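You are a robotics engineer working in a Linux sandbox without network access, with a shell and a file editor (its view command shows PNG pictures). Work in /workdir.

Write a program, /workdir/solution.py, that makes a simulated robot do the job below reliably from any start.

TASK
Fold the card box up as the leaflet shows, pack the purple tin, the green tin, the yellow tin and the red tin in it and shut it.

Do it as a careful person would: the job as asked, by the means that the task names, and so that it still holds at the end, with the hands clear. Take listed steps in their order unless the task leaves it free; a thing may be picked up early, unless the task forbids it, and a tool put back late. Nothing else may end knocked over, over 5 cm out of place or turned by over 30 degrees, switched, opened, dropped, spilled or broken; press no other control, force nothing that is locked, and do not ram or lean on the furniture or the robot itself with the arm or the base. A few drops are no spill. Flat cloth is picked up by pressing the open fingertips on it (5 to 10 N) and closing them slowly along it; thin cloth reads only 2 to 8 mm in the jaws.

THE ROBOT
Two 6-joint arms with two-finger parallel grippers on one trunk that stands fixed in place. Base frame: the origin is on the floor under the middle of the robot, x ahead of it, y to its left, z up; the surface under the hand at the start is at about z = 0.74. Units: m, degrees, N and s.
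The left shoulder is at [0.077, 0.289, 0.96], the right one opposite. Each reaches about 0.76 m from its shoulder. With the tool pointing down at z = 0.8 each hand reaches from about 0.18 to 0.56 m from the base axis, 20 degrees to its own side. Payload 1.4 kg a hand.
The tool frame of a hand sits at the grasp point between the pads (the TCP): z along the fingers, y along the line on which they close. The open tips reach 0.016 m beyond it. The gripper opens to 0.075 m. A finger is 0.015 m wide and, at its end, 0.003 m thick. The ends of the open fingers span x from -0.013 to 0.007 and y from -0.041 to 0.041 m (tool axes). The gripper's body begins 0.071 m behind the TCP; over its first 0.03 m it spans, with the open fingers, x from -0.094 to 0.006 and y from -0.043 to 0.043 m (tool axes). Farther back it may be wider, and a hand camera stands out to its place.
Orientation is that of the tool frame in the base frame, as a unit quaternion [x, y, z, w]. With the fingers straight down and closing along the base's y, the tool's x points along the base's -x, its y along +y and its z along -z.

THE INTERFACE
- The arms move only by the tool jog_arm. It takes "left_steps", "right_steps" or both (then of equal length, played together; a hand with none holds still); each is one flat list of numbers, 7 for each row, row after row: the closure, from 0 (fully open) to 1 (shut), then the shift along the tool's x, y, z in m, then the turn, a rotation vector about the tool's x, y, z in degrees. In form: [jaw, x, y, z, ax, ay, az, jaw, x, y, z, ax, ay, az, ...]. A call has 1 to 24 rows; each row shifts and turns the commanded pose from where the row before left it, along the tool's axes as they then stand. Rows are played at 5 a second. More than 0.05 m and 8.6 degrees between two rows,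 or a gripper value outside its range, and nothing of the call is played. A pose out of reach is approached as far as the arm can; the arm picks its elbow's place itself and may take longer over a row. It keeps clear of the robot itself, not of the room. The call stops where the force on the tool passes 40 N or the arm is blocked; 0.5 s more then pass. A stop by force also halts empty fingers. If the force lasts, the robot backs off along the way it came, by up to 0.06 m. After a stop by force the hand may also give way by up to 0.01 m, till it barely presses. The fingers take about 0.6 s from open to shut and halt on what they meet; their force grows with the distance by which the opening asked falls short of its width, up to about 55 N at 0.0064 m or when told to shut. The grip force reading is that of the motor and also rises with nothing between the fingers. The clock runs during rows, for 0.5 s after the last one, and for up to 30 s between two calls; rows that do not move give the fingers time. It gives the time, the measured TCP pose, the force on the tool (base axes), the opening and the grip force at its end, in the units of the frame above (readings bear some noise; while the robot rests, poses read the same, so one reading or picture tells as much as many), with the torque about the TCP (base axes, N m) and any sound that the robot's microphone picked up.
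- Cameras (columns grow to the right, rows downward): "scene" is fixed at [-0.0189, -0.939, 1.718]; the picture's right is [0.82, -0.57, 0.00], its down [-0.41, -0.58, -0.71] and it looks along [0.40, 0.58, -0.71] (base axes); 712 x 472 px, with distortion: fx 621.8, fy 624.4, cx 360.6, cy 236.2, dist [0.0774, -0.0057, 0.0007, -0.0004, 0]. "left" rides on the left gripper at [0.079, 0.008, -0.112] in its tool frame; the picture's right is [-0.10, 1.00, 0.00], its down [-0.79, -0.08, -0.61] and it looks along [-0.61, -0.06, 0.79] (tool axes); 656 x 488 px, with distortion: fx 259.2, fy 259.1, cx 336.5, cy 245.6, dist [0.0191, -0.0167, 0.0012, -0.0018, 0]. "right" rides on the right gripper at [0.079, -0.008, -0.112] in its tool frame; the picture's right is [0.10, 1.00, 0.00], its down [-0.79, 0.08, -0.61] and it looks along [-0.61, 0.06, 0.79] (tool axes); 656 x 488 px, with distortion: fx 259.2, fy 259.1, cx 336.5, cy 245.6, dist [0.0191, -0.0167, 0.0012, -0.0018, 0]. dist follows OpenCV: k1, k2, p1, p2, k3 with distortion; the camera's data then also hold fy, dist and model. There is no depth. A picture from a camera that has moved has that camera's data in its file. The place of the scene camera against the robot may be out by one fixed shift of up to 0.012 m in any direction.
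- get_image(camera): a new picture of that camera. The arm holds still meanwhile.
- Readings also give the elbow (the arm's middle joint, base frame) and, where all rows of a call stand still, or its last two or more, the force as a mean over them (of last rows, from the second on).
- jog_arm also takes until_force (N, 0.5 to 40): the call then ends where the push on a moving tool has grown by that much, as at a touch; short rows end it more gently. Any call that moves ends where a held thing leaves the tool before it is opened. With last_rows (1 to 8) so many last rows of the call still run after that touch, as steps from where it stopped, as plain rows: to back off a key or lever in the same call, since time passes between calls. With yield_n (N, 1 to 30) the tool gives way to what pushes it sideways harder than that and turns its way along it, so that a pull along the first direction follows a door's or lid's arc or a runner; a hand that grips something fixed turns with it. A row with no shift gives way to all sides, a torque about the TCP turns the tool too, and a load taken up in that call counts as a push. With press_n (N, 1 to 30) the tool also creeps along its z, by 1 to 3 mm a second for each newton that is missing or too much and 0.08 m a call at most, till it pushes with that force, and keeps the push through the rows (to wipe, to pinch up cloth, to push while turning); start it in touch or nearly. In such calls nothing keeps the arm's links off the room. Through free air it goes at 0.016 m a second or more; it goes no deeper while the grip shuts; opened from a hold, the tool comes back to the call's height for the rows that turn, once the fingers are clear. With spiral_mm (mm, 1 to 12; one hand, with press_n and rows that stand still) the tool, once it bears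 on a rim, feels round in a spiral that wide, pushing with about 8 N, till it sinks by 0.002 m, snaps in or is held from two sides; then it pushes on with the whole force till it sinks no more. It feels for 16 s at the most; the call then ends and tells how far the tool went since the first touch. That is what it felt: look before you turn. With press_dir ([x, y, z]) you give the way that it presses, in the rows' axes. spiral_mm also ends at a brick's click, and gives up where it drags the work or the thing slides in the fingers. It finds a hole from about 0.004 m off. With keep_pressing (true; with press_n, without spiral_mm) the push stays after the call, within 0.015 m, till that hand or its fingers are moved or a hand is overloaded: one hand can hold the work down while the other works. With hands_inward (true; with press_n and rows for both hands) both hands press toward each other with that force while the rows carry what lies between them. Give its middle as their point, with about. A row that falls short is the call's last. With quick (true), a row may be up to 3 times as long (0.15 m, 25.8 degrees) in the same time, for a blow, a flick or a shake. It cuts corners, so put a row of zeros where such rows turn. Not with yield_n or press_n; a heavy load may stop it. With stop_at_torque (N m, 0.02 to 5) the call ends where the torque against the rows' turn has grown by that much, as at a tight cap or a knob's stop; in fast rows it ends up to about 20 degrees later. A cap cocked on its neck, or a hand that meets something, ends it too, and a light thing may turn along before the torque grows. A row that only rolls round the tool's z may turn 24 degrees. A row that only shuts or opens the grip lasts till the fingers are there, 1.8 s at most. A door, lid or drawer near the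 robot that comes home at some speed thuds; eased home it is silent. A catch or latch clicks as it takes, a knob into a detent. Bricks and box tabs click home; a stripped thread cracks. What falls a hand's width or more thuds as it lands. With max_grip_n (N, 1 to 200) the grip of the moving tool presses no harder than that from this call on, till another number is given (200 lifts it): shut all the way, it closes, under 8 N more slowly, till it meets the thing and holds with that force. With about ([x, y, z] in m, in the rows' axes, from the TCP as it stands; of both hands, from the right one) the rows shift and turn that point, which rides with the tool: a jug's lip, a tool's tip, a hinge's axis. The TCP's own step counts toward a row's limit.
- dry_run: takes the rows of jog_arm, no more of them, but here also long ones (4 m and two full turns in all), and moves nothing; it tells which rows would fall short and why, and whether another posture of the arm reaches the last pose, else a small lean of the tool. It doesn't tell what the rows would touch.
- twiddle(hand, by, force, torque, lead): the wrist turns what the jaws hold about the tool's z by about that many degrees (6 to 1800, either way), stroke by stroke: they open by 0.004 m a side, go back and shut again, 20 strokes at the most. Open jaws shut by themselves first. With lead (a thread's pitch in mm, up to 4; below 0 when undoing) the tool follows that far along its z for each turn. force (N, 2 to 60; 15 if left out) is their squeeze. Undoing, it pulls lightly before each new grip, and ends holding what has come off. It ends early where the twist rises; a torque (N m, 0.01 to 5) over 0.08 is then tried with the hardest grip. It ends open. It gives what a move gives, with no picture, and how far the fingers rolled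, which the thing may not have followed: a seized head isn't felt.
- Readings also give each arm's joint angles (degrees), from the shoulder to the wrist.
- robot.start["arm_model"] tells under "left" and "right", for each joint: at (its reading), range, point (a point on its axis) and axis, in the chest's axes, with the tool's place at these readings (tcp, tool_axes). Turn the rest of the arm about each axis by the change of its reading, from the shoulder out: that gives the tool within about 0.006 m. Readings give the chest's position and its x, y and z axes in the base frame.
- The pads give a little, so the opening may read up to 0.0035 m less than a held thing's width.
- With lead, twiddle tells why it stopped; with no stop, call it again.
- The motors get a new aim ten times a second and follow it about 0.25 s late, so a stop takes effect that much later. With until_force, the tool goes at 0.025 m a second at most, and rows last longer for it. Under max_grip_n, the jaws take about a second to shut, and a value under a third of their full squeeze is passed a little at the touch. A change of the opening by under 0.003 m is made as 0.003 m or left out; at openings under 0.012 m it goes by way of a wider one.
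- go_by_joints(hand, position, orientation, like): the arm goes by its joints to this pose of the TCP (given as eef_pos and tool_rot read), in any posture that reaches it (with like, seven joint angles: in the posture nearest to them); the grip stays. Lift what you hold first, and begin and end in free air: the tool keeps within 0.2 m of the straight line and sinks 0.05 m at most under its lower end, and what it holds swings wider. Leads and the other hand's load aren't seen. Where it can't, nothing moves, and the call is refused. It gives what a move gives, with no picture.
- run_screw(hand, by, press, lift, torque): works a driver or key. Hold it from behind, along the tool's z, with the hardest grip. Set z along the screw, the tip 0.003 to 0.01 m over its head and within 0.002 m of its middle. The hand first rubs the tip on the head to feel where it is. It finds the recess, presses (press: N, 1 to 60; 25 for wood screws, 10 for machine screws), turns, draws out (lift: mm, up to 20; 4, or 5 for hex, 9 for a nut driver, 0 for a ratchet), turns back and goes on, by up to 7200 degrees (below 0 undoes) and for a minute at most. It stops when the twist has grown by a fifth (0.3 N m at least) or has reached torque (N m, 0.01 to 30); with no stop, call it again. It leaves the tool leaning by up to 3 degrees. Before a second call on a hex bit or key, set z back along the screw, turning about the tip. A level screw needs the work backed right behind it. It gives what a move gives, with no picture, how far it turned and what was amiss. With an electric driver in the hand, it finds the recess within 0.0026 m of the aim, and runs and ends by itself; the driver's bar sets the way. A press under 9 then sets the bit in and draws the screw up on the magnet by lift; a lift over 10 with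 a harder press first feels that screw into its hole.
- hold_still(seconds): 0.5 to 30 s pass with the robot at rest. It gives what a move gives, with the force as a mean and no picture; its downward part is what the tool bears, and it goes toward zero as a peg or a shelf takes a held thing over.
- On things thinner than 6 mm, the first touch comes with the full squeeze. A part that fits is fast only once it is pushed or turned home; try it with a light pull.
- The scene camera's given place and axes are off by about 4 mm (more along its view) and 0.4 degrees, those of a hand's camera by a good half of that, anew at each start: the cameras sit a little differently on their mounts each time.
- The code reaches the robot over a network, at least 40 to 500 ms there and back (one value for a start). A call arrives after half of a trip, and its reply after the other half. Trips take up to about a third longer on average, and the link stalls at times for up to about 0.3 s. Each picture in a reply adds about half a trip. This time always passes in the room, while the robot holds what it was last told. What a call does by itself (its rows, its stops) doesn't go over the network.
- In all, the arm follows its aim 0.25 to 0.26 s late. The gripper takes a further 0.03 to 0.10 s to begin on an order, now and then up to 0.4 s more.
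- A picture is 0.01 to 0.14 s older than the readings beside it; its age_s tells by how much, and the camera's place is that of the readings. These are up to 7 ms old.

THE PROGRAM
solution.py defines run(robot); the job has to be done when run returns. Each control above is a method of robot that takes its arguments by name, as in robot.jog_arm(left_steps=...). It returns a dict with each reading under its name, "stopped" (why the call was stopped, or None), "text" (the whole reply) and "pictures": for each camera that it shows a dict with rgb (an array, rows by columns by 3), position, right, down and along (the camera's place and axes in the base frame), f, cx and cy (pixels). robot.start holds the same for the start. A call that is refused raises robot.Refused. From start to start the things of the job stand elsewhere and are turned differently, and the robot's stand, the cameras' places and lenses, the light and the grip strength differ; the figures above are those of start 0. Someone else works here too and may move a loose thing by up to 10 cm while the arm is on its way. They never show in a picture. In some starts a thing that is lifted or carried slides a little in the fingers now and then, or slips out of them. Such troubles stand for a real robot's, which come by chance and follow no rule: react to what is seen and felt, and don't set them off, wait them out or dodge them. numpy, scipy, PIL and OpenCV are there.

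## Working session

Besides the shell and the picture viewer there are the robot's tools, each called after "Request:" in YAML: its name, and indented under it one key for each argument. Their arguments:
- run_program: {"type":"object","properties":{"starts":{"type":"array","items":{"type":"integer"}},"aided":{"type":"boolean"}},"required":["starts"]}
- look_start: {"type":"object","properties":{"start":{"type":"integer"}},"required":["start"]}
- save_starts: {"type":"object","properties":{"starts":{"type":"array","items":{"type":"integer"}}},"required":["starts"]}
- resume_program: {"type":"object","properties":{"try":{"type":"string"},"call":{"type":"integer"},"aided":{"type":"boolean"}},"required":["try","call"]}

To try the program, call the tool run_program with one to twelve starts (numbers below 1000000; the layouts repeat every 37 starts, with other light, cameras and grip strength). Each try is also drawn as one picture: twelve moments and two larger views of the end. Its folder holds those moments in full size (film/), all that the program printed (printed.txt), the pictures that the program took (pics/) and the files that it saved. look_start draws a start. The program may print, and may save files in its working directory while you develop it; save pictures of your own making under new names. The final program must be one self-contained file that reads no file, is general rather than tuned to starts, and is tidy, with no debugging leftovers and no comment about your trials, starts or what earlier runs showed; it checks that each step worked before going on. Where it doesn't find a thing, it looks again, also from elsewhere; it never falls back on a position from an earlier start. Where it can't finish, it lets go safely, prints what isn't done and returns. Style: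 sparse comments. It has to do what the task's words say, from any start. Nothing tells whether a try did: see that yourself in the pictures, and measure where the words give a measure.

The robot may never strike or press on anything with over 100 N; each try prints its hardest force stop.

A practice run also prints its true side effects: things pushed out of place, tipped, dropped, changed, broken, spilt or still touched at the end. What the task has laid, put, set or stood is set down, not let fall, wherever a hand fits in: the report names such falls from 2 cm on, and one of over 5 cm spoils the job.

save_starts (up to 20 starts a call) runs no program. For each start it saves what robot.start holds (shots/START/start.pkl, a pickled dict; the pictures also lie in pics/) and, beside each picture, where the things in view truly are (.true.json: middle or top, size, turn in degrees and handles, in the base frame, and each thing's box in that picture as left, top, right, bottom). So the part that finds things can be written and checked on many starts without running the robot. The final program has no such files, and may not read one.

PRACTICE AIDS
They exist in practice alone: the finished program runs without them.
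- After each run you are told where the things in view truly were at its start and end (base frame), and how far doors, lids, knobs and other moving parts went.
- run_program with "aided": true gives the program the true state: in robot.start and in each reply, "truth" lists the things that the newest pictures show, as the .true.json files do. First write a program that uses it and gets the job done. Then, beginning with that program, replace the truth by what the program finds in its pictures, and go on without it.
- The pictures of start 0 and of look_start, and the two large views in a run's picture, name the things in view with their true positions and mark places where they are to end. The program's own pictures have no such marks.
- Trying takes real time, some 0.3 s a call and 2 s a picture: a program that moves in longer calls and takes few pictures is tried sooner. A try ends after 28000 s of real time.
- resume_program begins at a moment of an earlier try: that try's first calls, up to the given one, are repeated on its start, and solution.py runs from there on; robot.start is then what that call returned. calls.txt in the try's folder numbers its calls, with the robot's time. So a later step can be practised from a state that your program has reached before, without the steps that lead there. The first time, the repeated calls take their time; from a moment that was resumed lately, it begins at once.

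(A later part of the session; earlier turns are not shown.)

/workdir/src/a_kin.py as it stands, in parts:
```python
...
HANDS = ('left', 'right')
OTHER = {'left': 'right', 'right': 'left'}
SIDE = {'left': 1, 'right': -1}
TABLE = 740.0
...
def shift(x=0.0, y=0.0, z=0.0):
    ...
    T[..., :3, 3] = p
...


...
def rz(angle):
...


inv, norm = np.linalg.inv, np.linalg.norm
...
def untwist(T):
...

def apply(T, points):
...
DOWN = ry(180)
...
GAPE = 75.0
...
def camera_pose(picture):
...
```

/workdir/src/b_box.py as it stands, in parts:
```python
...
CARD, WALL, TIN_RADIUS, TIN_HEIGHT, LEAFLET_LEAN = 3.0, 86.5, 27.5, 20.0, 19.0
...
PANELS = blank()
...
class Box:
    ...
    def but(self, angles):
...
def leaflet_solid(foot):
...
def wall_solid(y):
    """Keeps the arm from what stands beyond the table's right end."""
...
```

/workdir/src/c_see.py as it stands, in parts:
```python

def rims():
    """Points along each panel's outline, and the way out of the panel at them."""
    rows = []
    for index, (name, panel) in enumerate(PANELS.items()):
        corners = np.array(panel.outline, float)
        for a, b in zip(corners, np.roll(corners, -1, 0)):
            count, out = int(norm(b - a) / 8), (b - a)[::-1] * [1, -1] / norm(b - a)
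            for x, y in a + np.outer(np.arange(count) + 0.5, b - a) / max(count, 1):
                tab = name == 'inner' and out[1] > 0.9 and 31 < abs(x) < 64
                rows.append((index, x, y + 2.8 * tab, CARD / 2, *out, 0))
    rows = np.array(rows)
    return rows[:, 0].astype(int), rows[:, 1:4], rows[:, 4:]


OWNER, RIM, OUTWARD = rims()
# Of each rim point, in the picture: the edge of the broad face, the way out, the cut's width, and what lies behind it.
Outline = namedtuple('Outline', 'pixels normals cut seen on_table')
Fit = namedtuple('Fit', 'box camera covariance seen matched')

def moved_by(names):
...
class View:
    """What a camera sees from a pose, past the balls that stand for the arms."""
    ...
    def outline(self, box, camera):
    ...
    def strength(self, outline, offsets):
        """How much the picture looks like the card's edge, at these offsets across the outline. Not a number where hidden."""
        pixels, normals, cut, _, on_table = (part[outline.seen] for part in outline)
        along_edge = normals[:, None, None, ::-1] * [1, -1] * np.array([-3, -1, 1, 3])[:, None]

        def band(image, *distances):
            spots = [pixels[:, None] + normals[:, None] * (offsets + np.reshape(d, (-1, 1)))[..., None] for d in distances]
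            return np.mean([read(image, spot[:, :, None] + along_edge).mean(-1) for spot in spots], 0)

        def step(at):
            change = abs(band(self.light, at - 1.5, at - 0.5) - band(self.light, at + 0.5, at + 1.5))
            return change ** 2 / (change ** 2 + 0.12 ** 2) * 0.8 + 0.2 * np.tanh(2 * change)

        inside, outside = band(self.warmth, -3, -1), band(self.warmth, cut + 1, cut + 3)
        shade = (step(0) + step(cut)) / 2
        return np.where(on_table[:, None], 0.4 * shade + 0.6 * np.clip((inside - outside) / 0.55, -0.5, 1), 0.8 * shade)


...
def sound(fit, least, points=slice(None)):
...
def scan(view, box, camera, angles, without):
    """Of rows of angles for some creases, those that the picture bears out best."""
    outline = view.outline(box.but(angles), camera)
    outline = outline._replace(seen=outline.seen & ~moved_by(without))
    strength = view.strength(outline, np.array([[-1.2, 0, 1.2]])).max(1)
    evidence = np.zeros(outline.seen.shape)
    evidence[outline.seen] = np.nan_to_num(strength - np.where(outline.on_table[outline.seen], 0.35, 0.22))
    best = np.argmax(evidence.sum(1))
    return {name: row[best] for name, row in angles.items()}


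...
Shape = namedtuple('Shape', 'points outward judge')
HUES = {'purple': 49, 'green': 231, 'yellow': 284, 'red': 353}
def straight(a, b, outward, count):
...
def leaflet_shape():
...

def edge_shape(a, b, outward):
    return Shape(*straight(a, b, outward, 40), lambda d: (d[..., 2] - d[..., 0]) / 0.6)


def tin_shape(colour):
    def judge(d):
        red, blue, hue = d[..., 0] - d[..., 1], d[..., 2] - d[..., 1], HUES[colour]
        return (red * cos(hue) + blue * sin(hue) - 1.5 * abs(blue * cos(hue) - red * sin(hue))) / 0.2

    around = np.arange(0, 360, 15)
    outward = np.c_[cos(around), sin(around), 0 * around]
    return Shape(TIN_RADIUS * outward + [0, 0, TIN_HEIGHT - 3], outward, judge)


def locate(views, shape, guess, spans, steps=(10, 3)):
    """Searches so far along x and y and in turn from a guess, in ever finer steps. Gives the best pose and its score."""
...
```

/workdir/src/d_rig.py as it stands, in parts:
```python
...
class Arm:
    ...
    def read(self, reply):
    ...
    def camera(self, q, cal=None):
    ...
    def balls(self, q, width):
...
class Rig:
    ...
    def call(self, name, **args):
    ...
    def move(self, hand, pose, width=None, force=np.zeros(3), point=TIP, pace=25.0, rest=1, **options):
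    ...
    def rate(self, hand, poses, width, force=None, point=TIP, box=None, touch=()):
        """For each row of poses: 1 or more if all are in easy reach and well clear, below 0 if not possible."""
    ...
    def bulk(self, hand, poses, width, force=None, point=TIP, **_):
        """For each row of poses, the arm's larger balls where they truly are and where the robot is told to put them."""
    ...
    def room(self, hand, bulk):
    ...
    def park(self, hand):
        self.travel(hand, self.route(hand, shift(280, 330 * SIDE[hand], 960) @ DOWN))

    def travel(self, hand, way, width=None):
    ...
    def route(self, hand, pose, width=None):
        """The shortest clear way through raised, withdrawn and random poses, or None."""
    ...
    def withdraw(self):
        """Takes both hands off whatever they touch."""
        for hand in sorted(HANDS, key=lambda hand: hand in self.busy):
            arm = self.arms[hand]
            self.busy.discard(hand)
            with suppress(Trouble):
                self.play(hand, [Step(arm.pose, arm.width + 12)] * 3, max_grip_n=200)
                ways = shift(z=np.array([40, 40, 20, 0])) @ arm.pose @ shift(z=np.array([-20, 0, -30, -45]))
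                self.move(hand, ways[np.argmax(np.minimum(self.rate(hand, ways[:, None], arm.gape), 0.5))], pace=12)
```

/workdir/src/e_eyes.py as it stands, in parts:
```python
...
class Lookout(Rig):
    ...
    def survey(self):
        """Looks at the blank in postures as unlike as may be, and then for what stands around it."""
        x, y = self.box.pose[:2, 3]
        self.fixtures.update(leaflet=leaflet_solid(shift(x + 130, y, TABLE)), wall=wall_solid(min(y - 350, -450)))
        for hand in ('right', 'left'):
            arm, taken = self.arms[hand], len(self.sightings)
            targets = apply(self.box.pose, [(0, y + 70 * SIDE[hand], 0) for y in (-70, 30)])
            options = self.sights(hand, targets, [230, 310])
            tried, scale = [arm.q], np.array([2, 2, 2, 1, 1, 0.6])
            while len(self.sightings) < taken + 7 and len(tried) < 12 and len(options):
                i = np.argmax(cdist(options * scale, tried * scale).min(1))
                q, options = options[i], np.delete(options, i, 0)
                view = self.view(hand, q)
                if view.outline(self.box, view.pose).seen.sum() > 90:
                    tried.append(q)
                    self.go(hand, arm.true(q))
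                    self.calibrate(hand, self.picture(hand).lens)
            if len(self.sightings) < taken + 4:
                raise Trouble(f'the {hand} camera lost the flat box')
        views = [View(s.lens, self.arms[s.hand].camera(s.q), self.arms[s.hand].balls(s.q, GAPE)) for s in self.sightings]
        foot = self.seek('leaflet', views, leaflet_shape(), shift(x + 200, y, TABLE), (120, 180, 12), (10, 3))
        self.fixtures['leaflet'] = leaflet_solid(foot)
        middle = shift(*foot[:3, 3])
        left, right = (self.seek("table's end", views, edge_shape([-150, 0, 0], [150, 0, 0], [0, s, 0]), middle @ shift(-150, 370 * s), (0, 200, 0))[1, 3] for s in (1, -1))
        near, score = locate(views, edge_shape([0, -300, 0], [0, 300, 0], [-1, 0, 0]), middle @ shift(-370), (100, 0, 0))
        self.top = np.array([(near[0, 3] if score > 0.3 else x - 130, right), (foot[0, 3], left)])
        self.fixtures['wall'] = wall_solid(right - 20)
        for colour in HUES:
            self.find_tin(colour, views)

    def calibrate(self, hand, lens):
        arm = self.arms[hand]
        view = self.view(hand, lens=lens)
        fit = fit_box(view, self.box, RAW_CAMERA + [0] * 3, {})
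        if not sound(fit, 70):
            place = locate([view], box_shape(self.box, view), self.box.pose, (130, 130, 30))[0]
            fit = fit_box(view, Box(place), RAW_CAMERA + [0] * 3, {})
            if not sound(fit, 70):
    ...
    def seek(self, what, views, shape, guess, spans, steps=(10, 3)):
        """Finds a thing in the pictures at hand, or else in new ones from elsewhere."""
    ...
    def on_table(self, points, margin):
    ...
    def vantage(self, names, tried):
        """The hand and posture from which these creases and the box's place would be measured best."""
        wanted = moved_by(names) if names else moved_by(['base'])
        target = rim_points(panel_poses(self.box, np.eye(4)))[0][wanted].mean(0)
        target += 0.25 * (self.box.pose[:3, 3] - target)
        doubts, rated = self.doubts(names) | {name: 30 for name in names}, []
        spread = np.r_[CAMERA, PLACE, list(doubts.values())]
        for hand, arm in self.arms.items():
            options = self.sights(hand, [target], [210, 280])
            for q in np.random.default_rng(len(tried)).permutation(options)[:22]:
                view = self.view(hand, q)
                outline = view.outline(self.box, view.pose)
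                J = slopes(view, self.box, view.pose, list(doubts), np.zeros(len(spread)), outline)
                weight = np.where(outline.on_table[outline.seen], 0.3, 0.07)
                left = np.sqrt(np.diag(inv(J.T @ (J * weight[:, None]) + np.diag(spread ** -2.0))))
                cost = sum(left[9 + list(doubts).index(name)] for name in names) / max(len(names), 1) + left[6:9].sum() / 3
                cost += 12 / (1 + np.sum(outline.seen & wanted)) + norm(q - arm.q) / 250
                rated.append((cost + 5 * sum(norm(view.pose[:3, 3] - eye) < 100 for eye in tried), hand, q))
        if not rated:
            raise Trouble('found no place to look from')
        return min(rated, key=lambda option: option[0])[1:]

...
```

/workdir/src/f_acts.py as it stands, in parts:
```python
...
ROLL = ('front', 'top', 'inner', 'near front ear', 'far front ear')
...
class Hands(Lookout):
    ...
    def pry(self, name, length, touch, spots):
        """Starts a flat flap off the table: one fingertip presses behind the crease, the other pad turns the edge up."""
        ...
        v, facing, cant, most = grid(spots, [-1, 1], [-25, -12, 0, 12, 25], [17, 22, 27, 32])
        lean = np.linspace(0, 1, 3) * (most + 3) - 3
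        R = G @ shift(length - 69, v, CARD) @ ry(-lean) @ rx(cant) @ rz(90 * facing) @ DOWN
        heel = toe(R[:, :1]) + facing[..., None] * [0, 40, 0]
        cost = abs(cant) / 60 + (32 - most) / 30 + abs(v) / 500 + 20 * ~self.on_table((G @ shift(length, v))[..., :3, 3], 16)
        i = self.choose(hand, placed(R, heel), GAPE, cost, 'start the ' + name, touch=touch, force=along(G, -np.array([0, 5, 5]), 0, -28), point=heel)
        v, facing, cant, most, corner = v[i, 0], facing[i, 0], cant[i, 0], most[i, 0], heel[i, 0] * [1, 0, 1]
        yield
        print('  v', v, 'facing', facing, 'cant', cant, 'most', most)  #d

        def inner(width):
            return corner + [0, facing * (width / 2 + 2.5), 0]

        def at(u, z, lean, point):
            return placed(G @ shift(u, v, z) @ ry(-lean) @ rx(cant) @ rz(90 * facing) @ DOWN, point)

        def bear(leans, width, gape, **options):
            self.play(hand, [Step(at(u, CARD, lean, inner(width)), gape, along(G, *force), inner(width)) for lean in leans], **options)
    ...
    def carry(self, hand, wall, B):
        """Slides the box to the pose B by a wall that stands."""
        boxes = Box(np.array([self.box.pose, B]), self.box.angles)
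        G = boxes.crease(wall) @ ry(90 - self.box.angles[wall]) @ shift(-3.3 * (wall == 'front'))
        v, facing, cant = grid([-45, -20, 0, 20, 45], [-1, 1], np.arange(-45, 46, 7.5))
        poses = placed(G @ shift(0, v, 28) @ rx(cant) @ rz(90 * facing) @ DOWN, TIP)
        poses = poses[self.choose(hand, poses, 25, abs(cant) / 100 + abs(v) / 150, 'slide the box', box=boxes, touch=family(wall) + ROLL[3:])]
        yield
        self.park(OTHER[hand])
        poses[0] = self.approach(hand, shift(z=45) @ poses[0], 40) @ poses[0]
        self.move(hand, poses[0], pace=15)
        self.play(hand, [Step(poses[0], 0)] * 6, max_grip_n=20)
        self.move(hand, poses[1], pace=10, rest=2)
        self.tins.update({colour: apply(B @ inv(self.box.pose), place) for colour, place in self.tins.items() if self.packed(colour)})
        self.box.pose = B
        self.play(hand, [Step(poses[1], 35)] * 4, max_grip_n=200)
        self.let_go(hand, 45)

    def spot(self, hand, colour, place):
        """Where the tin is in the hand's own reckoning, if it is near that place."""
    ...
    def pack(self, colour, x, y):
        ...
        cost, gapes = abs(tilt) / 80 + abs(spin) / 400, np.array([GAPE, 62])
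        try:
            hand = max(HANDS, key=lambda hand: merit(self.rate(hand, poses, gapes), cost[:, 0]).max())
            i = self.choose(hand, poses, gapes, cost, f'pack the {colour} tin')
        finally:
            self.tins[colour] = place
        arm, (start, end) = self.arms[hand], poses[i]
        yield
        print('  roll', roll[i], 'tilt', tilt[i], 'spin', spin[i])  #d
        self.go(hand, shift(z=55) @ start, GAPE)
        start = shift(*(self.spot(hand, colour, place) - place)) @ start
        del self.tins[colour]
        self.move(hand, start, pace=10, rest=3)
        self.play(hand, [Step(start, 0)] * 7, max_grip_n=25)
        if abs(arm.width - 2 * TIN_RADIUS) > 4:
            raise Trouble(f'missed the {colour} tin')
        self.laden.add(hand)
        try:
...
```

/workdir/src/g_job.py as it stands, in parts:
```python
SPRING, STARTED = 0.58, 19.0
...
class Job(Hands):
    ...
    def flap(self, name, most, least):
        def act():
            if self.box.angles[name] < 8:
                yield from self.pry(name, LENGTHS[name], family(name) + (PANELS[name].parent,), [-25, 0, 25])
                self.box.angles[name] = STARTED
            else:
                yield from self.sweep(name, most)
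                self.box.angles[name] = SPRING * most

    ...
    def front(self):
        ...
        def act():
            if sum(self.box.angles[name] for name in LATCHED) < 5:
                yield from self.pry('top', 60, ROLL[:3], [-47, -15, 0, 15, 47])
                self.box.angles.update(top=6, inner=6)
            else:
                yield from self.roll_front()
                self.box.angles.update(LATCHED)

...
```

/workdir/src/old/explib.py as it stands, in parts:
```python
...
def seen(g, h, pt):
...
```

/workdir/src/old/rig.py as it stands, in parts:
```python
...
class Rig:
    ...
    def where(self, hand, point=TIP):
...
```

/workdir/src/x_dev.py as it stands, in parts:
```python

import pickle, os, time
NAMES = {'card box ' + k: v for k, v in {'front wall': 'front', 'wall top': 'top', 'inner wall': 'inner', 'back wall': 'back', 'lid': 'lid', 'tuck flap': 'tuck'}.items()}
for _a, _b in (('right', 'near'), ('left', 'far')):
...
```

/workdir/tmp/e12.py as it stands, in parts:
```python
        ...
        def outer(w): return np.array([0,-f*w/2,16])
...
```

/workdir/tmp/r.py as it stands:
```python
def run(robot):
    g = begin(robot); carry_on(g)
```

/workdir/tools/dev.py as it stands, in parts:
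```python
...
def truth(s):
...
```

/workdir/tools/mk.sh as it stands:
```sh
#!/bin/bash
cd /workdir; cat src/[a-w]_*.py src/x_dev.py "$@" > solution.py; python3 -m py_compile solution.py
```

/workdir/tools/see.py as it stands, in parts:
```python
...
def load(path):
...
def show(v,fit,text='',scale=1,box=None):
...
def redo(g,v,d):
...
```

View /workdir/tmp/m.png

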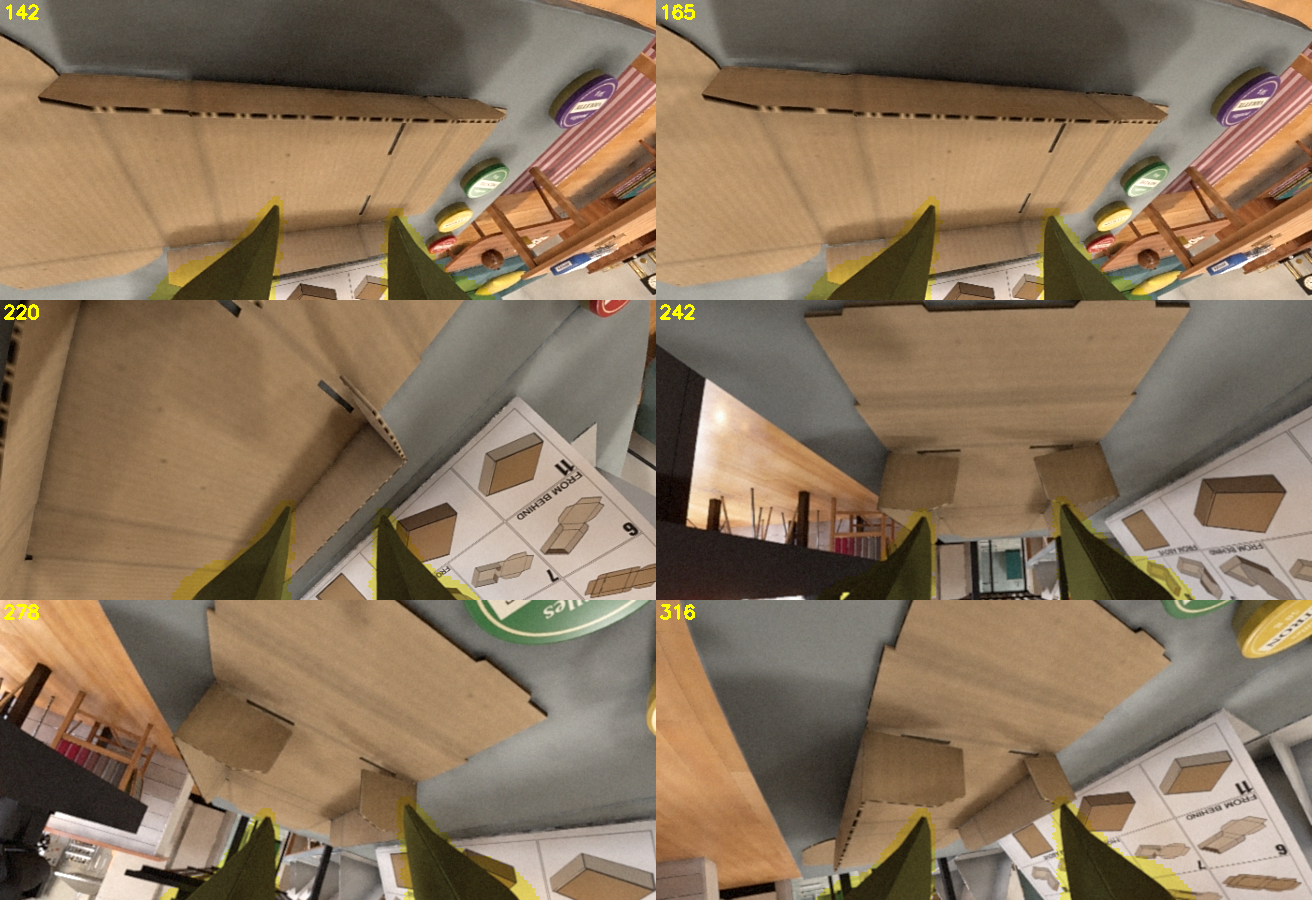

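```bash
cd /workdir; cat > tools/ed.py <<'EOF'
"""from ed import *; sub('f', old, new)"""
import glob
def path(k): return glob.glob('/workdir/src/%s_*.py'%k)[0]
def sub(k,a,b,n=1):
    s=open(path(k)).read(); assert s.count(a)==n or (n==0 and a in s),(k,s.count(a),a[:70]); open(path(k),'w').write(s.replace(a,b))
def cut(k,a,b,new):
    s=open(path(k)).read(); i=s.index(a); j=s.index(b,i+1) if b else len(s); open(path(k),'w').write(s[:i]+new+s[j:])
EOF
cd tools; python3 - <<'EOF'
from ed import *
sub('c','''OWNER, RIM, OUTWARD = rims()
''','''OWNER, RIM, OUTWARD = rims()
# Cut edges look dark, creases do not.
CUT = cdist(RIM + 4 * OUTWARD, RIM - 4 * OUTWARD * 0).min(1) > 0
''')
cut('c','def rims():','# Of each rim point','''def within(outline, points):
    corners = np.array(outline, float)
    out = (np.roll(corners, -1, 0) - corners)[:, ::-1] * [1, -1]
    return (points[..., :2] @ out.T < (corners * out).sum(1)).all(-1)


def rims():
    """Points along each panel's outline, the way out of the panel at them, and whether the card is cut there or creased."""
    rows = []
    for index, (name, panel) in enumerate(PANELS.items()):
        corners = np.array(panel.outline, float)
        joined = [other.outline for key, other in PANELS.items() if other.parent == name or key == panel.parent]
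        for a, b in zip(corners, np.roll(corners, -1, 0)):
            count, out = int(norm(b - a) / 8), (b - a)[::-1] * [1, -1] / norm(b - a)
            for point in a + np.outer(np.arange(count) + 0.5, b - a) / max(count, 1):
                tab = name == 'inner' and out[1] > 0.9 and 31 < abs(point[0]) < 64
                rows.append((index, *point + [0, 2.8 * tab], CARD / 2, *out, 0, not any(within(other, point + 2 * out) for other in joined)))
    rows = np.array(rows)
    return rows[:, 0].astype(int), rows[:, 1:4], rows[:, 4:7], rows[:, 7] > 0


OWNER, RIM, OUTWARD, CUT = rims()
''')
sub('c','''        corners = np.array(panel.outline, float)
        out = (np.roll(corners, -1, 0) - corners)[:, ::-1] * [1, -1]
        inside = ((eye + share[..., None] * rays)[..., :2] @ out.T < (corners * out).sum(1)).all(-1)
''','''        inside = within(panel.outline, eye + share[..., None] * rays)
''')
sub('c','''        shade = (step(0) + step(cut)) / 2
''','''        dark = np.clip((band(self.light, -2.5, -1.5) - band(self.light, 0.35 * cut, 0.65 * cut)) / 0.45, -0.3, 1.2)
        share = np.clip(cut * np.broadcast_to(CUT, outline.seen.shape)[outline.seen] / 2 - 0.4, 0, 0.75)[:, None]
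        shade = (1 - share) * (step(0) + step(cut)) / 2 + share * dark
''')
sub('e',"weight = np.where(outline.on_table[outline.seen], 0.3, 0.07)","weight = np.where(outline.on_table, 0.3, np.where(CUT & (outline.cut > 1.5), 0.2, 0.02))[outline.seen]")
sub('e',"cost += 12 / (1 + np.sum(outline.seen & wanted)) + norm(q - arm.q) / 250","cost += 20 / (1 + np.sum(outline.seen & wanted & CUT)) + 200 / (1 + outline.seen.sum()) + norm(q - arm.q) / 250")
cut('e',"        views = [View(s.lens","        for colour in HUES:",'''        views = [View(s.lens, self.arms[s.hand].camera(s.q), self.arms[s.hand].balls(s.q, GAPE)) for s in self.sightings]
        for hand in HANDS:
            self.park(hand)
        scene = self.call('get_image', camera='scene')['pictures']['scene']
        wide = views + [View(scene, camera_pose(scene), np.vstack([arm.balls(arm.q, arm.width) for arm in self.arms.values()]))]
        foot = self.seek('leaflet', wide, leaflet_shape(), shift(x + 200, y, TABLE), (120, 180, 12), (10, 3))
        # The table reaches at least as far as the blank.
        blank = apply(self.box.pose, RIM)
        edges = []
        for heading, least in ((180, x - 130), (-90, blank[:, 1].min() + 20), (90, blank[:, 1].max() + 40)):
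            axis = heading % 180 // 90
            guess = shift(*((least, y) if axis == 0 else (x, least)), TABLE) @ rz(heading) @ shift(80)
            pose, score = locate(wide, edge_shape(150 if axis else 280), guess, (130 * (1 - axis), 130 * axis, 0))
            print('  edge', heading, pose[:2, 3].round(), '%.2f' % score)  #d
            edges.append(pose[axis, 3] if score > 0.15 else least)
        self.top = np.array([edges[:2], (foot[0, 3], edges[2])])
        self.fixtures.update(leaflet=leaflet_solid(foot), wall=wall_solid(edges[1] - 20))
''')
cut('c','def edge_shape','def tin_shape','''def edge_shape(half):
    return Shape(*straight([0, -half, 0], [0, half, 0], [1, 0, 0], 40), lambda d: (d[..., 2] - d[..., 0]) / 0.6)


''')
sub('g',"self.pry('top', 60, ROLL[:3],","self.pry('top', 60, ROLL,")
sub('g',"148","160",0)
sub('g',"self.box.angles[name] = SPRING * most","self.box.angles[name] = SPRING * (most - 10)")
sub('f',"        yield\n        print('  v', v, 'facing'","        yield\n        self.park(OTHER[hand])\n        print('  v', v, 'facing'")
sub('f',"        yield\n        print('  roll'","        yield\n        self.park(OTHER[hand])\n        print('  roll'")
sub('d','''        self.travel(hand, self.route(hand, shift(280, 330 * SIDE[hand], 960) @ DOWN))
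''','''        pose = shift(280, 330 * SIDE[hand], 960) @ DOWN
        if abs(untwist(inv(pose) @ self.arms[hand].goal)).max() > 15:
            self.travel(hand, self.route(hand, pose))
''')
cut('d',"                ways = shift(z=np.array([40","ZZZ" and None,'''                ways = shift(0, np.array([0, 0, 0, 0, 15]) * SIDE[hand], np.array([40, 40, 20, 0, 25])) @ arm.pose @ shift(z=np.array([-20, 0, -30, -45, 0]))
                score = np.minimum(self.rate(hand, ways[:, None], arm.gape), self.room(hand, self.bulk(hand, ways[:, None], arm.gape)))
                self.move(hand, ways[np.argmax(np.minimum(score, 0.5))], pace=12)
''')
sub('x',"import pickle, os, time\n","""import pickle, os, time, builtins
def print(*a, **k):
    if os.path.basename(os.getcwd()) in ('workdir', 'tools'): return builtins.print(*a, **k)
    with open('log.txt', 'a') as f: builtins.print(*a, **k, file=f)
    if a and not str(a[0]).startswith((' ', '==', 'gauge', 'box')): builtins.print(*[str(x)[:150] for x in a], **k)
""")
EOF
cd ..; cat > tools/fits.py <<'EOF'
"""python3 tools/fits.py RUNGLOB [kind]: redo saved fits, list errors against truth."""
exec(open('/workdir/tools/see.py').read().split("if __name__")[0])
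n=bad=0
for f in sorted(sum([glob.glob('/workdir/runs/%s/see_*.pkl'%r) for r in sys.argv[1].split(',')],[])):
    g,v,d=load(f)
    if d['kind']!=(sys.argv[2] if len(sys.argv)>2 else 'inspect') or not d['ta']: continue
    if d['kind']=='inspect': g.box.angles.update({k:a for k,a in d['ta'].items() if k in PANELS and g.box.angles[k] and not any(k in s for s in d['scans'])})
    fit=redo(g,v,d); n+=1; name=f.split('/')[-2]+' '+f[-8:-4]
    if fit is None: builtins.print(name,'none'); bad+=1; continue
    names=[k for s in d['scans'] or () for k in s]; D=inv(fit.box.pose)@d['gauge']@d['tbox']
    err={k:fit.box.angles[k]-d['ta'][k] for k in names if k in d['fresh']}
    ok=sound(fit,30) and all(sound(fit,6,moved_by(a)) for a in d['scans'] or ())
    if not ok or max([0]+[abs(e) for e in err.values()])>3 or norm(D[:2,3])>7 and 'box' in d['fresh']:
        bad+=1; builtins.print(name,'ok' if ok else 'REJ','%d/%d'%(fit.matched.sum(),fit.seen.sum()),*['%d/%d'%(fit.matched[moved_by(a)].sum(),fit.seen[moved_by(a)].sum()) for a in d['scans'] or ()],D[:2,3].round(),{k:(round(fit.box.angles[k]),round(d['ta'][k])) for k in err})
builtins.print(n,'fits',bad,'listed')
EOF
export OMP_NUM_THREADS=1; python3 tools/fits.py 069_start14; cat tmp/plan_all.txt | tail -n +10
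```

```text
069_start14 0091 ok 154/177 50/63 [ 1. -1.] {'far side': (87, 78)}
069_start14 0220 ok 76/84 20/23 [-2.  1.] {'far front ear': (90, 81)}
13 fits 2 listed
24 415 -230 -25 lf224 | ->410,-236,5 ->430,-104,-10 ->440,-104,0 ->430,-104,-10 ->420,28,-10
27 420 -230  -9 lf167 | ->400,-212,-5 ->400,-104,-5 ->360,-104,5 ->400,28,-5
```

```bash
cd /workdir; cat > tmp/t.py <<'EOF'
exec(open('/workdir/tools/see.py').read().split("if __name__")[0])
g,v,d=load('runs/069_start14/see_0091.pkl'); fit=redo(g,v,d); ims=[]
for a in (78,87):
    box=fit.box.but({'far side':a}); o=v.outline(box,fit.camera); s=v.strength(o,np.array([[-1.2,0,1.2]])).max(1); w=moved_by(['far side'])[o.seen]
    builtins.print(a,w.sum(),np.round(s[w],1),np.round(o.cut[o.seen][w]), CUT[o.seen][w].sum(), o.on_table[o.seen][w].sum())
    ims.append(show(v,fit,str(a),2,box)[:420,300:1100])
cv2.imwrite('tmp/m.png',np.hstack(ims))
EOF
OMP_NUM_THREADS=1 python3 tmp/t.py
```

```text
78 34 [ 0.4  0.3  0.3  0.2  0.3  0.1  0.2  0.1  0.2  0.   0.1 -0.   0.1 -0.
 -0.1 -0.1 -0.1 -0.1 -0.1 -0.1 -0.1  nan  0.1  0.1  0.1  0.   0.   0.
  0.2  0.4  0.3  0.4  0.4  0.2] [4. 4. 4. 5. 5. 5. 5. 5. 5. 5. 6. 6. 6. 6. 7. 7. 7. 8. 8. 8. 9. 9. 0. 0.
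 0. 0. 0. 0. 4. 4. 4. 4. 4. 0.] 34 22
87 63 [0.  0.5 0.1 0.6 0.6 0.7 0.8 0.7 0.8 0.8 0.8 0.8 0.8 0.8 0.9 0.9 0.8 0.9
 0.9 0.8 0.5 0.6 0.6 0.6 0.6 0.6 0.6 0.6 0.6 0.6 0.6 0.6 0.5 0.5 0.6 0.6
 0.5 0.5 0.5 0.5 0.8 0.8 0.7 0.7 0.7 0.1 0.1 0.  0.1 0.1 0.1 0.1 0.1 0.1
 0.1 0.1 0.7 0.6 0.6 0.6 0.6 0.6 0.4] [4. 4. 4. 4. 5. 5. 5. 5. 5. 5. 6. 6. 6. 6. 6. 7. 7. 7. 8. 8. 0. 0. 0. 0.
 0. 0. 0. 0. 0. 0. 0. 0. 0. 0. 0. 0. 0. 0. 0. 0. 8. 9. 9. 0. 0. 0. 0. 0.
 0. 2. 2. 4. 4. 4. 4. 4. 0. 0. 0. 0. 0. 0. 0.] 43 22
```

View /workdir/tmp/m.png

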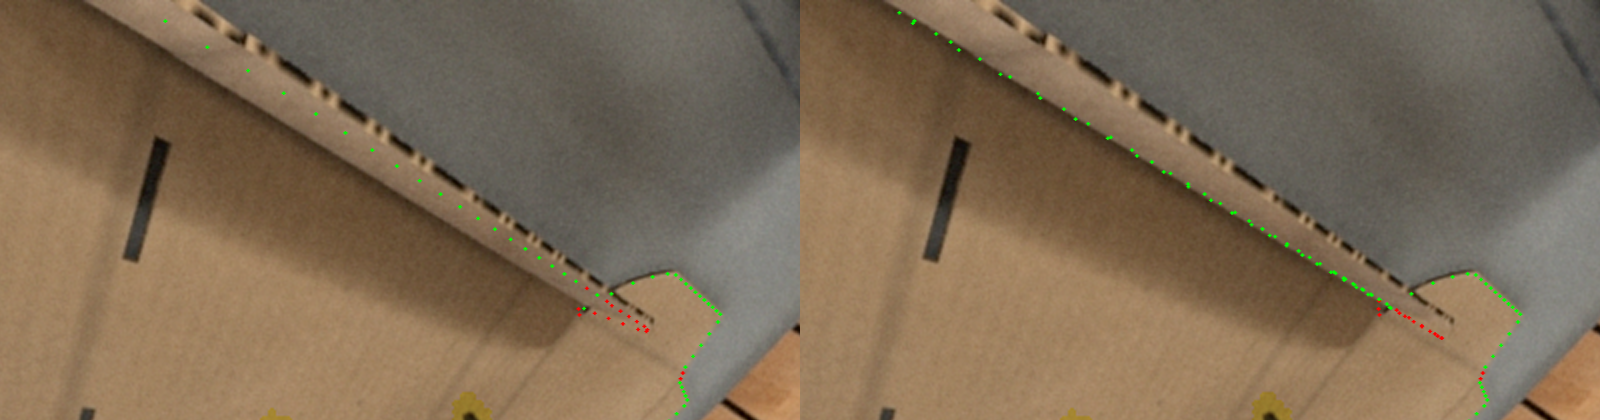

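```bash
cd /workdir/tools; python3 - <<'EOF'
from ed import *
sub('c','''        along_edge = normals[:, None, None, ::-1] * [1, -1] * np.array([-3, -1, 1, 3])[:, None]

        def band(image, *distances):
            spots = [pixels[:, None] + normals[:, None] * (offsets + np.reshape(d, (-1, 1)))[..., None] for d in distances]
            return np.mean([read(image, spot[:, :, None] + along_edge).mean(-1) for spot in spots], 0)
''','''        along_edge = normals[:, None, None, ::-1] * [1, -1] * np.array([-4.5, -1.5, 1.5, 4.5])[:, None]

        def band(image, *distances, gather=np.mean):
            spots = [pixels[:, None] + normals[:, None] * (offsets + np.reshape(d, (-1, 1)))[..., None] for d in distances]
            return np.mean([gather(read(image, spot[:, :, None] + along_edge), -1) for spot in spots], 0)
''')
sub('c','''        dark = np.clip((band(self.light, -2.5, -1.5) - band(self.light, 0.35 * cut, 0.65 * cut)) / 0.45, -0.3, 1.2)
''','''        beside = np.minimum(band(self.light, -2), band(self.light, cut + 2) + 0.3 * on_table[:, None])
        dark = np.clip((beside - band(self.light, 0.35 * cut, 0.65 * cut, gather=np.min) - 0.04) / 0.35, -0.3, 1.2)
''')
sub('c',"best = np.argmax(evidence.sum(1))","best = np.argmax(evidence @ np.where(CUT, 1, 0.3))")
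EOF
cd ..; export OMP_NUM_THREADS=1; python3 tools/fits.py 069_start14;  python3 tools/fits.py 069_start14 look; tools/mk.sh tmp/r.py
```

```text
069_start14 0220 ok 70/83 16/23 [-2. -1.] {'far front ear': (92, 81)}
13 fits 1 listed
13 fits 0 listed
```

```bash
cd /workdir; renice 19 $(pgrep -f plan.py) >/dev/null
```

```text
bash: renice: command not found
```

Request:
run_program:
  starts: [14,31,4]
  aided: true

```text
start 14: the program crashed; ended at 134 s after 46 calls; force stops 0; side effects: none; picture: runs/070_start14/film.png
truly, at the start (base frame, m): card box middle [0.42, -0.063, 0.741], turned 176.0 degrees; purple tin middle [0.335, 0.222, 0.75], turned -83.0 degrees; card box inside top [0.42, -0.065, 0.743], turned 176.0 degrees; green tin middle [0.441, 0.176, 0.75], turned -104.0 degrees; yellow tin middle [0.526, 0.184, 0.75], turned -70.0 degrees; red tin middle [0.612, 0.214, 0.75], turned 82.0 degrees; card box right side middle [0.308, -0.056, 0.741], turned to 0.0 degrees (shut 90.0, open 0.0); card box right back ear middle [0.301, -0.168, 0.741], turned to 0.0 degrees (shut 90.0, open 0.0); card box right front ear middle [0.315, 0.056, 0.741], turned to -0.0 degrees (shut 90.0, open 0.0); card box inner wall middle [0.431, 0.106, 0.741], turned to -0.0 degrees (shut 90.0, open 0.0); card box back wall middle [0.413, -0.175, 0.741], turned to -0.0 degrees (shut 90.0, open 0.0); card box right lid wing middle [0.304, -0.279, 0.741], turned to 0.0 degrees (shut 90.0, open 0.0); card box front wall middle [0.427, 0.049, 0.741], turned to -0.0 degrees (shut 90.0, open 0.0); card box wall top middle [0.429, 0.078, 0.741], turned to -0.0 degrees (shut 90.0, open 0.0); card box lid middle [0.406, -0.282, 0.741], turned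 to 0.0 degrees (shut 90.0, open 0.0); card box left side middle [0.532, -0.07, 0.741], turned to 0.0 degrees (shut 90.0, open 0.0)
truly, at the end (base frame, m): card box middle [0.42, -0.063, 0.741], turned 176.0 degrees; purple tin middle [0.335, 0.222, 0.75], turned -83.0 degrees; card box inside top [0.42, -0.065, 0.743], turned 176.0 degrees; green tin middle [0.441, 0.176, 0.75], turned -104.0 degrees; yellow tin middle [0.526, 0.184, 0.75], turned -70.0 degrees; red tin middle [0.612, 0.214, 0.75], turned 82.0 degrees; card box right lid wing middle [0.304, -0.279, 0.741], turned to 0.0 degrees (shut 90.0, open 0.0); card box lid middle [0.406, -0.282, 0.741], turned to 0.0 degrees (shut 90.0, open 0.0); card box lid flap middle [0.4, -0.384, 0.741], turned to 0.0 degrees (shut 90.0, open 0.0); card box inner wall middle [0.431, 0.106, 0.741], turned to -0.0 degrees (shut 90.0, open 0.0); card box right back ear middle [0.301, -0.168, 0.741], turned to 0.0 degrees (shut 90.0, open 0.0); card box wall top middle [0.429, 0.078, 0.741], turned to -0.0 degrees (shut 90.0, open 0.0); card box back wall middle [0.413, -0.175, 0.741], turned to -0.0 degrees (shut 90.0, open 0.0); card box front wall middle [0.427, 0.049, 0.741], turned to -0.0 degrees (shut 90.0, open 0.0); card box left lid wing middle [0.508, -0.292, 0.741], turned to 0.0 degrees (shut 90.0, open 0.0); card box left front ear middle [0.539, 0.042, 0.741], turned to -0.0 degrees (shut 90.0, open 0.0)
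truly, parts that move: card box right side turns from 90 (shut) to 0 (open) degrees: 0 at the start, 0 to 0 on the way, 0 at the end; card box right back ear turns from 90 (shut) to 0 (open) degrees: 0 at the start, 0 to 0 on the way, 0 at the end; card box right front ear turns from 90 (shut) to 0 (open) degrees: -0 at the start, -0 to -0 on the way, -0 at the end; card box inner wall turns from 90 (shut) to 0 (open) degrees: -0 at the start, -0 to -0 on the way, -0 at the end; card box back wall turns from 90 (shut) to 0 (open) degrees: -0 at the start, -0 to -0 on the way, -0 at the end; card box right lid wing turns from 90 (shut) to 0 (open) degrees: 0 at the start, 0 to 0 on the way, 0 at the end; card box front wall turns from 90 (shut) to 0 (open) degrees: -0 at the start, -0 to -0 on the way, -0 at the end; card box wall top turns from 90 (shut) to 0 (open) degrees: -0 at the start, -0 to -0 on the way, -0 at the end
Traceback (most recent call last):
  File "solution.py", line 1775, in run
    g = begin(robot); carry_on(g)
  File "solution.py", line 1744, in begin
    g.find_blank(); g.survey()
                    ~~~~~~~~^^
  File "solution.py", line 940, in survey
    self.find_tin(colour, views)
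    ~~~~~~~~~~~~~^^^^^^^^^^^^^^^
  File "solution.py", line 994, in find_tin
    self.tins[colour] = self.seek(colour + ' tin', views, tin_shape(colour), shift(*self.top.mean(0) + [30, 0], TABLE), spans, (7, 2.5))[:3, 3]
                        ~~~~~~~~~^^^^^^^^^^^^^^^^^^^^^^^^^^^^^^^^^^^^^^^^^^^^^^^^^^^^^^^^^^^^^^^^^^^^^^^^^^^^^^^^^^^^^^^^^^^^^^^^^^^^^^^
  File "solution.py", line 988, in seek
    raise Trouble('found no ' + what)
<run_path>.Trouble: found no green tin

start 31: the program crashed; ended at 108 s after 46 calls; force stops 0; side effects: none; picture: runs/070_start31/film.png
truly, at the start (base frame, m): card box middle [0.394, -0.138, 0.741], turned 168.0 degrees; purple tin middle [0.28, 0.181, 0.75], turned 63.0 degrees; card box inside top [0.394, -0.14, 0.743], turned 168.0 degrees; green tin middle [0.373, 0.153, 0.75], turned -109.0 degrees; yellow tin middle [0.284, 0.063, 0.75], turned 9.0 degrees; red tin middle [0.506, 0.162, 0.75], turned -29.0 degrees; card box right side middle [0.285, -0.115, 0.741], turned to 0.0 degrees (shut 90.0, open 0.0); card box right back ear middle [0.261, -0.224, 0.741], turned to 0.0 degrees (shut 90.0, open 0.0); card box right front ear middle [0.309, -0.005, 0.741], turned to -0.0 degrees (shut 90.0, open 0.0); card box back wall middle [0.371, -0.248, 0.741], turned to -0.0 degrees (shut 90.0, open 0.0); card box front wall middle [0.418, -0.028, 0.741], turned to -0.0 degrees (shut 90.0, open 0.0); card box wall top middle [0.424, 0.0, 0.741], turned to -0.0 degrees (shut 90.0, open 0.0); card box inner wall middle [0.43, 0.028, 0.741], turned to -0.0 degrees (shut 90.0, open 0.0); card box left side middle [0.504, -0.162, 0.741], turned to 0.0 degrees (shut 90.0, open 0.0); card box right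 lid wing middle [0.248, -0.335, 0.741], turned to 0.0 degrees (shut 90.0, open 0.0); card box left back ear middle [0.48, -0.271, 0.741], turned to 0.0 degrees (shut 90.0, open 0.0)
truly, at the end (base frame, m): card box middle [0.394, -0.138, 0.741], turned 168.0 degrees; card box inside top [0.394, -0.14, 0.743], turned 168.0 degrees; green tin middle [0.373, 0.153, 0.75], turned -109.0 degrees; yellow tin middle [0.284, 0.063, 0.75], turned 9.0 degrees; red tin middle [0.506, 0.162, 0.75], turned -29.0 degrees; card box lid middle [0.348, -0.353, 0.741], turned to 0.0 degrees (shut 90.0, open 0.0); card box left lid wing middle [0.447, -0.377, 0.741], turned to 0.0 degrees (shut 90.0, open 0.0); card box back wall middle [0.371, -0.248, 0.741], turned to -0.0 degrees (shut 90.0, open 0.0); card box left back ear middle [0.48, -0.271, 0.741], turned to 0.0 degrees (shut 90.0, open 0.0); card box lid flap middle [0.327, -0.453, 0.741], turned to 0.0 degrees (shut 90.0, open 0.0); card box inner wall middle [0.43, 0.028, 0.741], turned to -0.0 degrees (shut 90.0, open 0.0); card box right lid wing middle [0.248, -0.335, 0.741], turned to 0.0 degrees (shut 90.0, open 0.0); card box wall top middle [0.424, 0.0, 0.741], turned to -0.0 degrees (shut 90.0, open 0.0); card box front wall middle [0.418, -0.028, 0.741], turned to -0.0 degrees (shut 90.0, open 0.0); card box right back ear middle [0.261, -0.224, 0.741], turned to 0.0 degrees (shut 90.0, open 0.0); card box right front ear middle [0.309, -0.005, 0.741], turned to -0.0 degrees (shut 90.0, open 0.0)
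truly, parts that move: card box right side turns from 90 (shut) to 0 (open) degrees: 0 at the start, 0 to 0 on the way, 0 at the end; card box right back ear turns from 90 (shut) to 0 (open) degrees: 0 at the start, 0 to 0 on the way, 0 at the end; card box right front ear turns from 90 (shut) to 0 (open) degrees: -0 at the start, -0 to -0 on the way, -0 at the end; card box back wall turns from 90 (shut) to 0 (open) degrees: -0 at the start, -0 to -0 on the way, -0 at the end; card box front wall turns from 90 (shut) to 0 (open) degrees: -0 at the start, -0 to -0 on the way, -0 at the end; card box wall top turns from 90 (shut) to 0 (open) degrees: -0 at the start, -0 to -0 on the way, -0 at the end; card box inner wall turns from 90 (shut) to 0 (open) degrees: -0 at the start, -0 to -0 on the way, -0 at the end; card box left side turns from 90 (shut) to 0 (open) degrees: 0 at the start, 0 to 0 on the way, 0 at the end
Traceback (most recent call last):
  File "solution.py", line 1775, in run
    g = begin(robot); carry_on(g)
  File "solution.py", line 1744, in begin
    g.find_blank(); g.survey()
                    ~~~~~~~~^^
  File "solution.py", line 940, in survey
    self.find_tin(colour, views)
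    ~~~~~~~~~~~~~^^^^^^^^^^^^^^^
  File "solution.py", line 994, in find_tin
    self.tins[colour] = self.seek(colour + ' tin', views, tin_shape(colour), shift(*self.top.mean(0) + [30, 0], TABLE), spans, (7, 2.5))[:3, 3]
                        ~~~~~~~~~^^^^^^^^^^^^^^^^^^^^^^^^^^^^^^^^^^^^^^^^^^^^^^^^^^^^^^^^^^^^^^^^^^^^^^^^^^^^^^^^^^^^^^^^^^^^^^^^^^^^^^^
  File "solution.py", line 988, in seek
    raise Trouble('found no ' + what)
<run_path>.Trouble: found no purple tin

start 4: the program crashed; ended at 118 s after 46 calls; force stops 0; side effects: none; picture: runs/070_start4/film.png
truly, at the start (base frame, m): card box middle [0.363, 0.025, 0.741], turned 177.0 degrees; purple tin middle [0.281, 0.276, 0.75], turned -167.0 degrees; card box inside top [0.363, 0.023, 0.743], turned 177.0 degrees; green tin middle [0.483, 0.276, 0.75], turned 5.0 degrees; yellow tin middle [0.37, 0.259, 0.75], turned 4.0 degrees; red tin middle [0.57, 0.284, 0.75], turned 176.0 degrees; card box right side middle [0.251, 0.031, 0.741], turned to 0.0 degrees (shut 90.0, open 0.0); card box right back ear middle [0.245, -0.081, 0.741], turned to 0.0 degrees (shut 90.0, open 0.0); card box back wall middle [0.357, -0.087, 0.741], turned to -0.0 degrees (shut 90.0, open 0.0); card box right front ear middle [0.256, 0.143, 0.741], turned to -0.0 degrees (shut 90.0, open 0.0); card box front wall middle [0.368, 0.137, 0.741], turned to -0.0 degrees (shut 90.0, open 0.0); card box right lid wing middle [0.25, -0.192, 0.741], turned to 0.0 degrees (shut 90.0, open 0.0); card box lid middle [0.351, -0.194, 0.741], turned to 0.0 degrees (shut 90.0, open 0.0); card box left side middle [0.475, 0.019, 0.741], turned to 0.0 degrees (shut 90.0, open 0.0); card box wall top middle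 [0.37, 0.166, 0.741], turned to -0.0 degrees (shut 90.0, open 0.0); card box left back ear middle [0.469, -0.092, 0.741], turned to 0.0 degrees (shut 90.0, open 0.0)
truly, at the end (base frame, m): card box middle [0.363, 0.025, 0.741], turned 177.0 degrees; purple tin middle [0.281, 0.276, 0.75], turned -167.0 degrees; card box inside top [0.363, 0.023, 0.743], turned 177.0 degrees; green tin middle [0.483, 0.276, 0.75], turned 5.0 degrees; yellow tin middle [0.37, 0.259, 0.75], turned 4.0 degrees; red tin middle [0.57, 0.284, 0.75], turned 176.0 degrees; card box lid middle [0.351, -0.194, 0.741], turned to 0.0 degrees (shut 90.0, open 0.0); card box back wall middle [0.357, -0.087, 0.741], turned to -0.0 degrees (shut 90.0, open 0.0); card box left lid wing middle [0.453, -0.203, 0.741], turned to 0.0 degrees (shut 90.0, open 0.0); card box left back ear middle [0.469, -0.092, 0.741], turned to 0.0 degrees (shut 90.0, open 0.0); card box inner wall middle [0.371, 0.194, 0.741], turned to -0.0 degrees (shut 90.0, open 0.0); card box right lid wing middle [0.25, -0.192, 0.741], turned to 0.0 degrees (shut 90.0, open 0.0); card box lid flap middle [0.346, -0.296, 0.741], turned to 0.0 degrees (shut 90.0, open 0.0); card box wall top middle [0.37, 0.166, 0.741], turned to -0.0 degrees (shut 90.0, open 0.0); card box right back ear middle [0.245, -0.081, 0.741], turned to 0.0 degrees (shut 90.0, open 0.0); card box left side middle [0.475, 0.019, 0.741], turned to 0.0 degrees (shut 90.0, open 0.0)
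truly, parts that move: card box right side turns from 90 (shut) to 0 (open) degrees: 0 at the start, 0 to 0 on the way, 0 at the end; card box right back ear turns from 90 (shut) to 0 (open) degrees: 0 at the start, 0 to 0 on the way, 0 at the end; card box back wall turns from 90 (shut) to 0 (open) degrees: -0 at the start, -0 to -0 on the way, -0 at the end; card box right front ear turns from 90 (shut) to 0 (open) degrees: -0 at the start, -0 to -0 on the way, -0 at the end; card box front wall turns from 90 (shut) to 0 (open) degrees: -0 at the start, -0 to -0 on the way, -0 at the end; card box right lid wing turns from 90 (shut) to 0 (open) degrees: 0 at the start, 0 to 0 on the way, 0 at the end; card box lid turns from 90 (shut) to 0 (open) degrees: 0 at the start, 0 to 0 on the way, 0 at the end; card box left side turns from 90 (shut) to 0 (open) degrees: 0 at the start, 0 to 0 on the way, 0 at the end
Traceback (most recent call last):
  File "solution.py", line 1775, in run
    g = begin(robot); carry_on(g)
  File "solution.py", line 1744, in begin
    g.find_blank(); g.survey()
                    ~~~~~~~~^^
  File "solution.py", line 940, in survey
    self.find_tin(colour, views)
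    ~~~~~~~~~~~~~^^^^^^^^^^^^^^^
  File "solution.py", line 994, in find_tin
    self.tins[colour] = self.seek(colour + ' tin', views, tin_shape(colour), shift(*self.top.mean(0) + [30, 0], TABLE), spans, (7, 2.5))[:3, 3]
                        ~~~~~~~~~^^^^^^^^^^^^^^^^^^^^^^^^^^^^^^^^^^^^^^^^^^^^^^^^^^^^^^^^^^^^^^^^^^^^^^^^^^^^^^^^^^^^^^^^^^^^^^^^^^^^^^^
  File "solution.py", line 988, in seek
    raise Trouble('found no ' + what)
<run_path>.Trouble: found no green tin
```

```bash
cd /workdir; for s in 14 31 4; do grep -v "  cal" runs/070_start$s/log.txt | tr '\n' ';' | cut -c1-700; echo; done; ls runs/070_start4/pics | grep png | tr '\n' ' '; python3 tools/montage.py tmp/m.png 4 0.5 $(ls runs/070_start4/pics/*left.png | tail -12)
```

```text
  seek leaflet [ 636. -103.] 2.99;  edge 180 [263. -60.] 0.68;  edge -90 [ 413. -481.] 0.17;  edge 90 [413. 265.] 0.96;  seek purple tin [332. 216.] 1.30;  seek green tin [437. 169.] 0.08;  seek green tin [437. 169.] 0.01;  seek green tin [437. 169.] 0.01;  seek green tin [437. 169.] -0.04;  seek green tin [440. 167.] 0.23;

  route right lack 1.73 [ 0.7  -0.83];  seek leaflet [ 601. -122.] 4.13;  edge 180 [ 224. -139.] 0.14;  edge -90 [ 381. -512.] -0.66;  edge 90 [381. 233.] -0.01;  seek purple tin [ 239. -466.] -0.74;  seek purple tin [ 239. -475.] -1.17;  seek purple tin [ 239. -475.] -1.17;  seek purple tin [ 239. -475.] -1.17;  seek purple tin [ 239. -466.] -1.43;

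  seek leaflet [576.   9.] 3.42;  edge 180 [212.  32.] -0.79;  edge -90 [ 356. -431.] -0.23;  edge 90 [356. 312.] -0.25;  seek purple tin [279. 266.] 1.17;  seek green tin [478. 257.] -0.37;  seek green tin [480. 262.] -0.49;  seek green tin [477. 264.] -0.47;  seek green tin [477. 264.] -0.64;  seek green tin [477. 264.] -0.44;

000_left.png 000_right.png 000_scene.png 001_left.png 002_right.png 005_right.png 009_right.png 011_right.png 015_right.png 020_right.png 024_right.png 028_right.png 031_left.png 035_left.png 038_left.png 042_left.png 045_left.png 047_left.png 050_left.png 053_scene.png 055_left.png 058_left.png 061_right.png 063_left.png 
```

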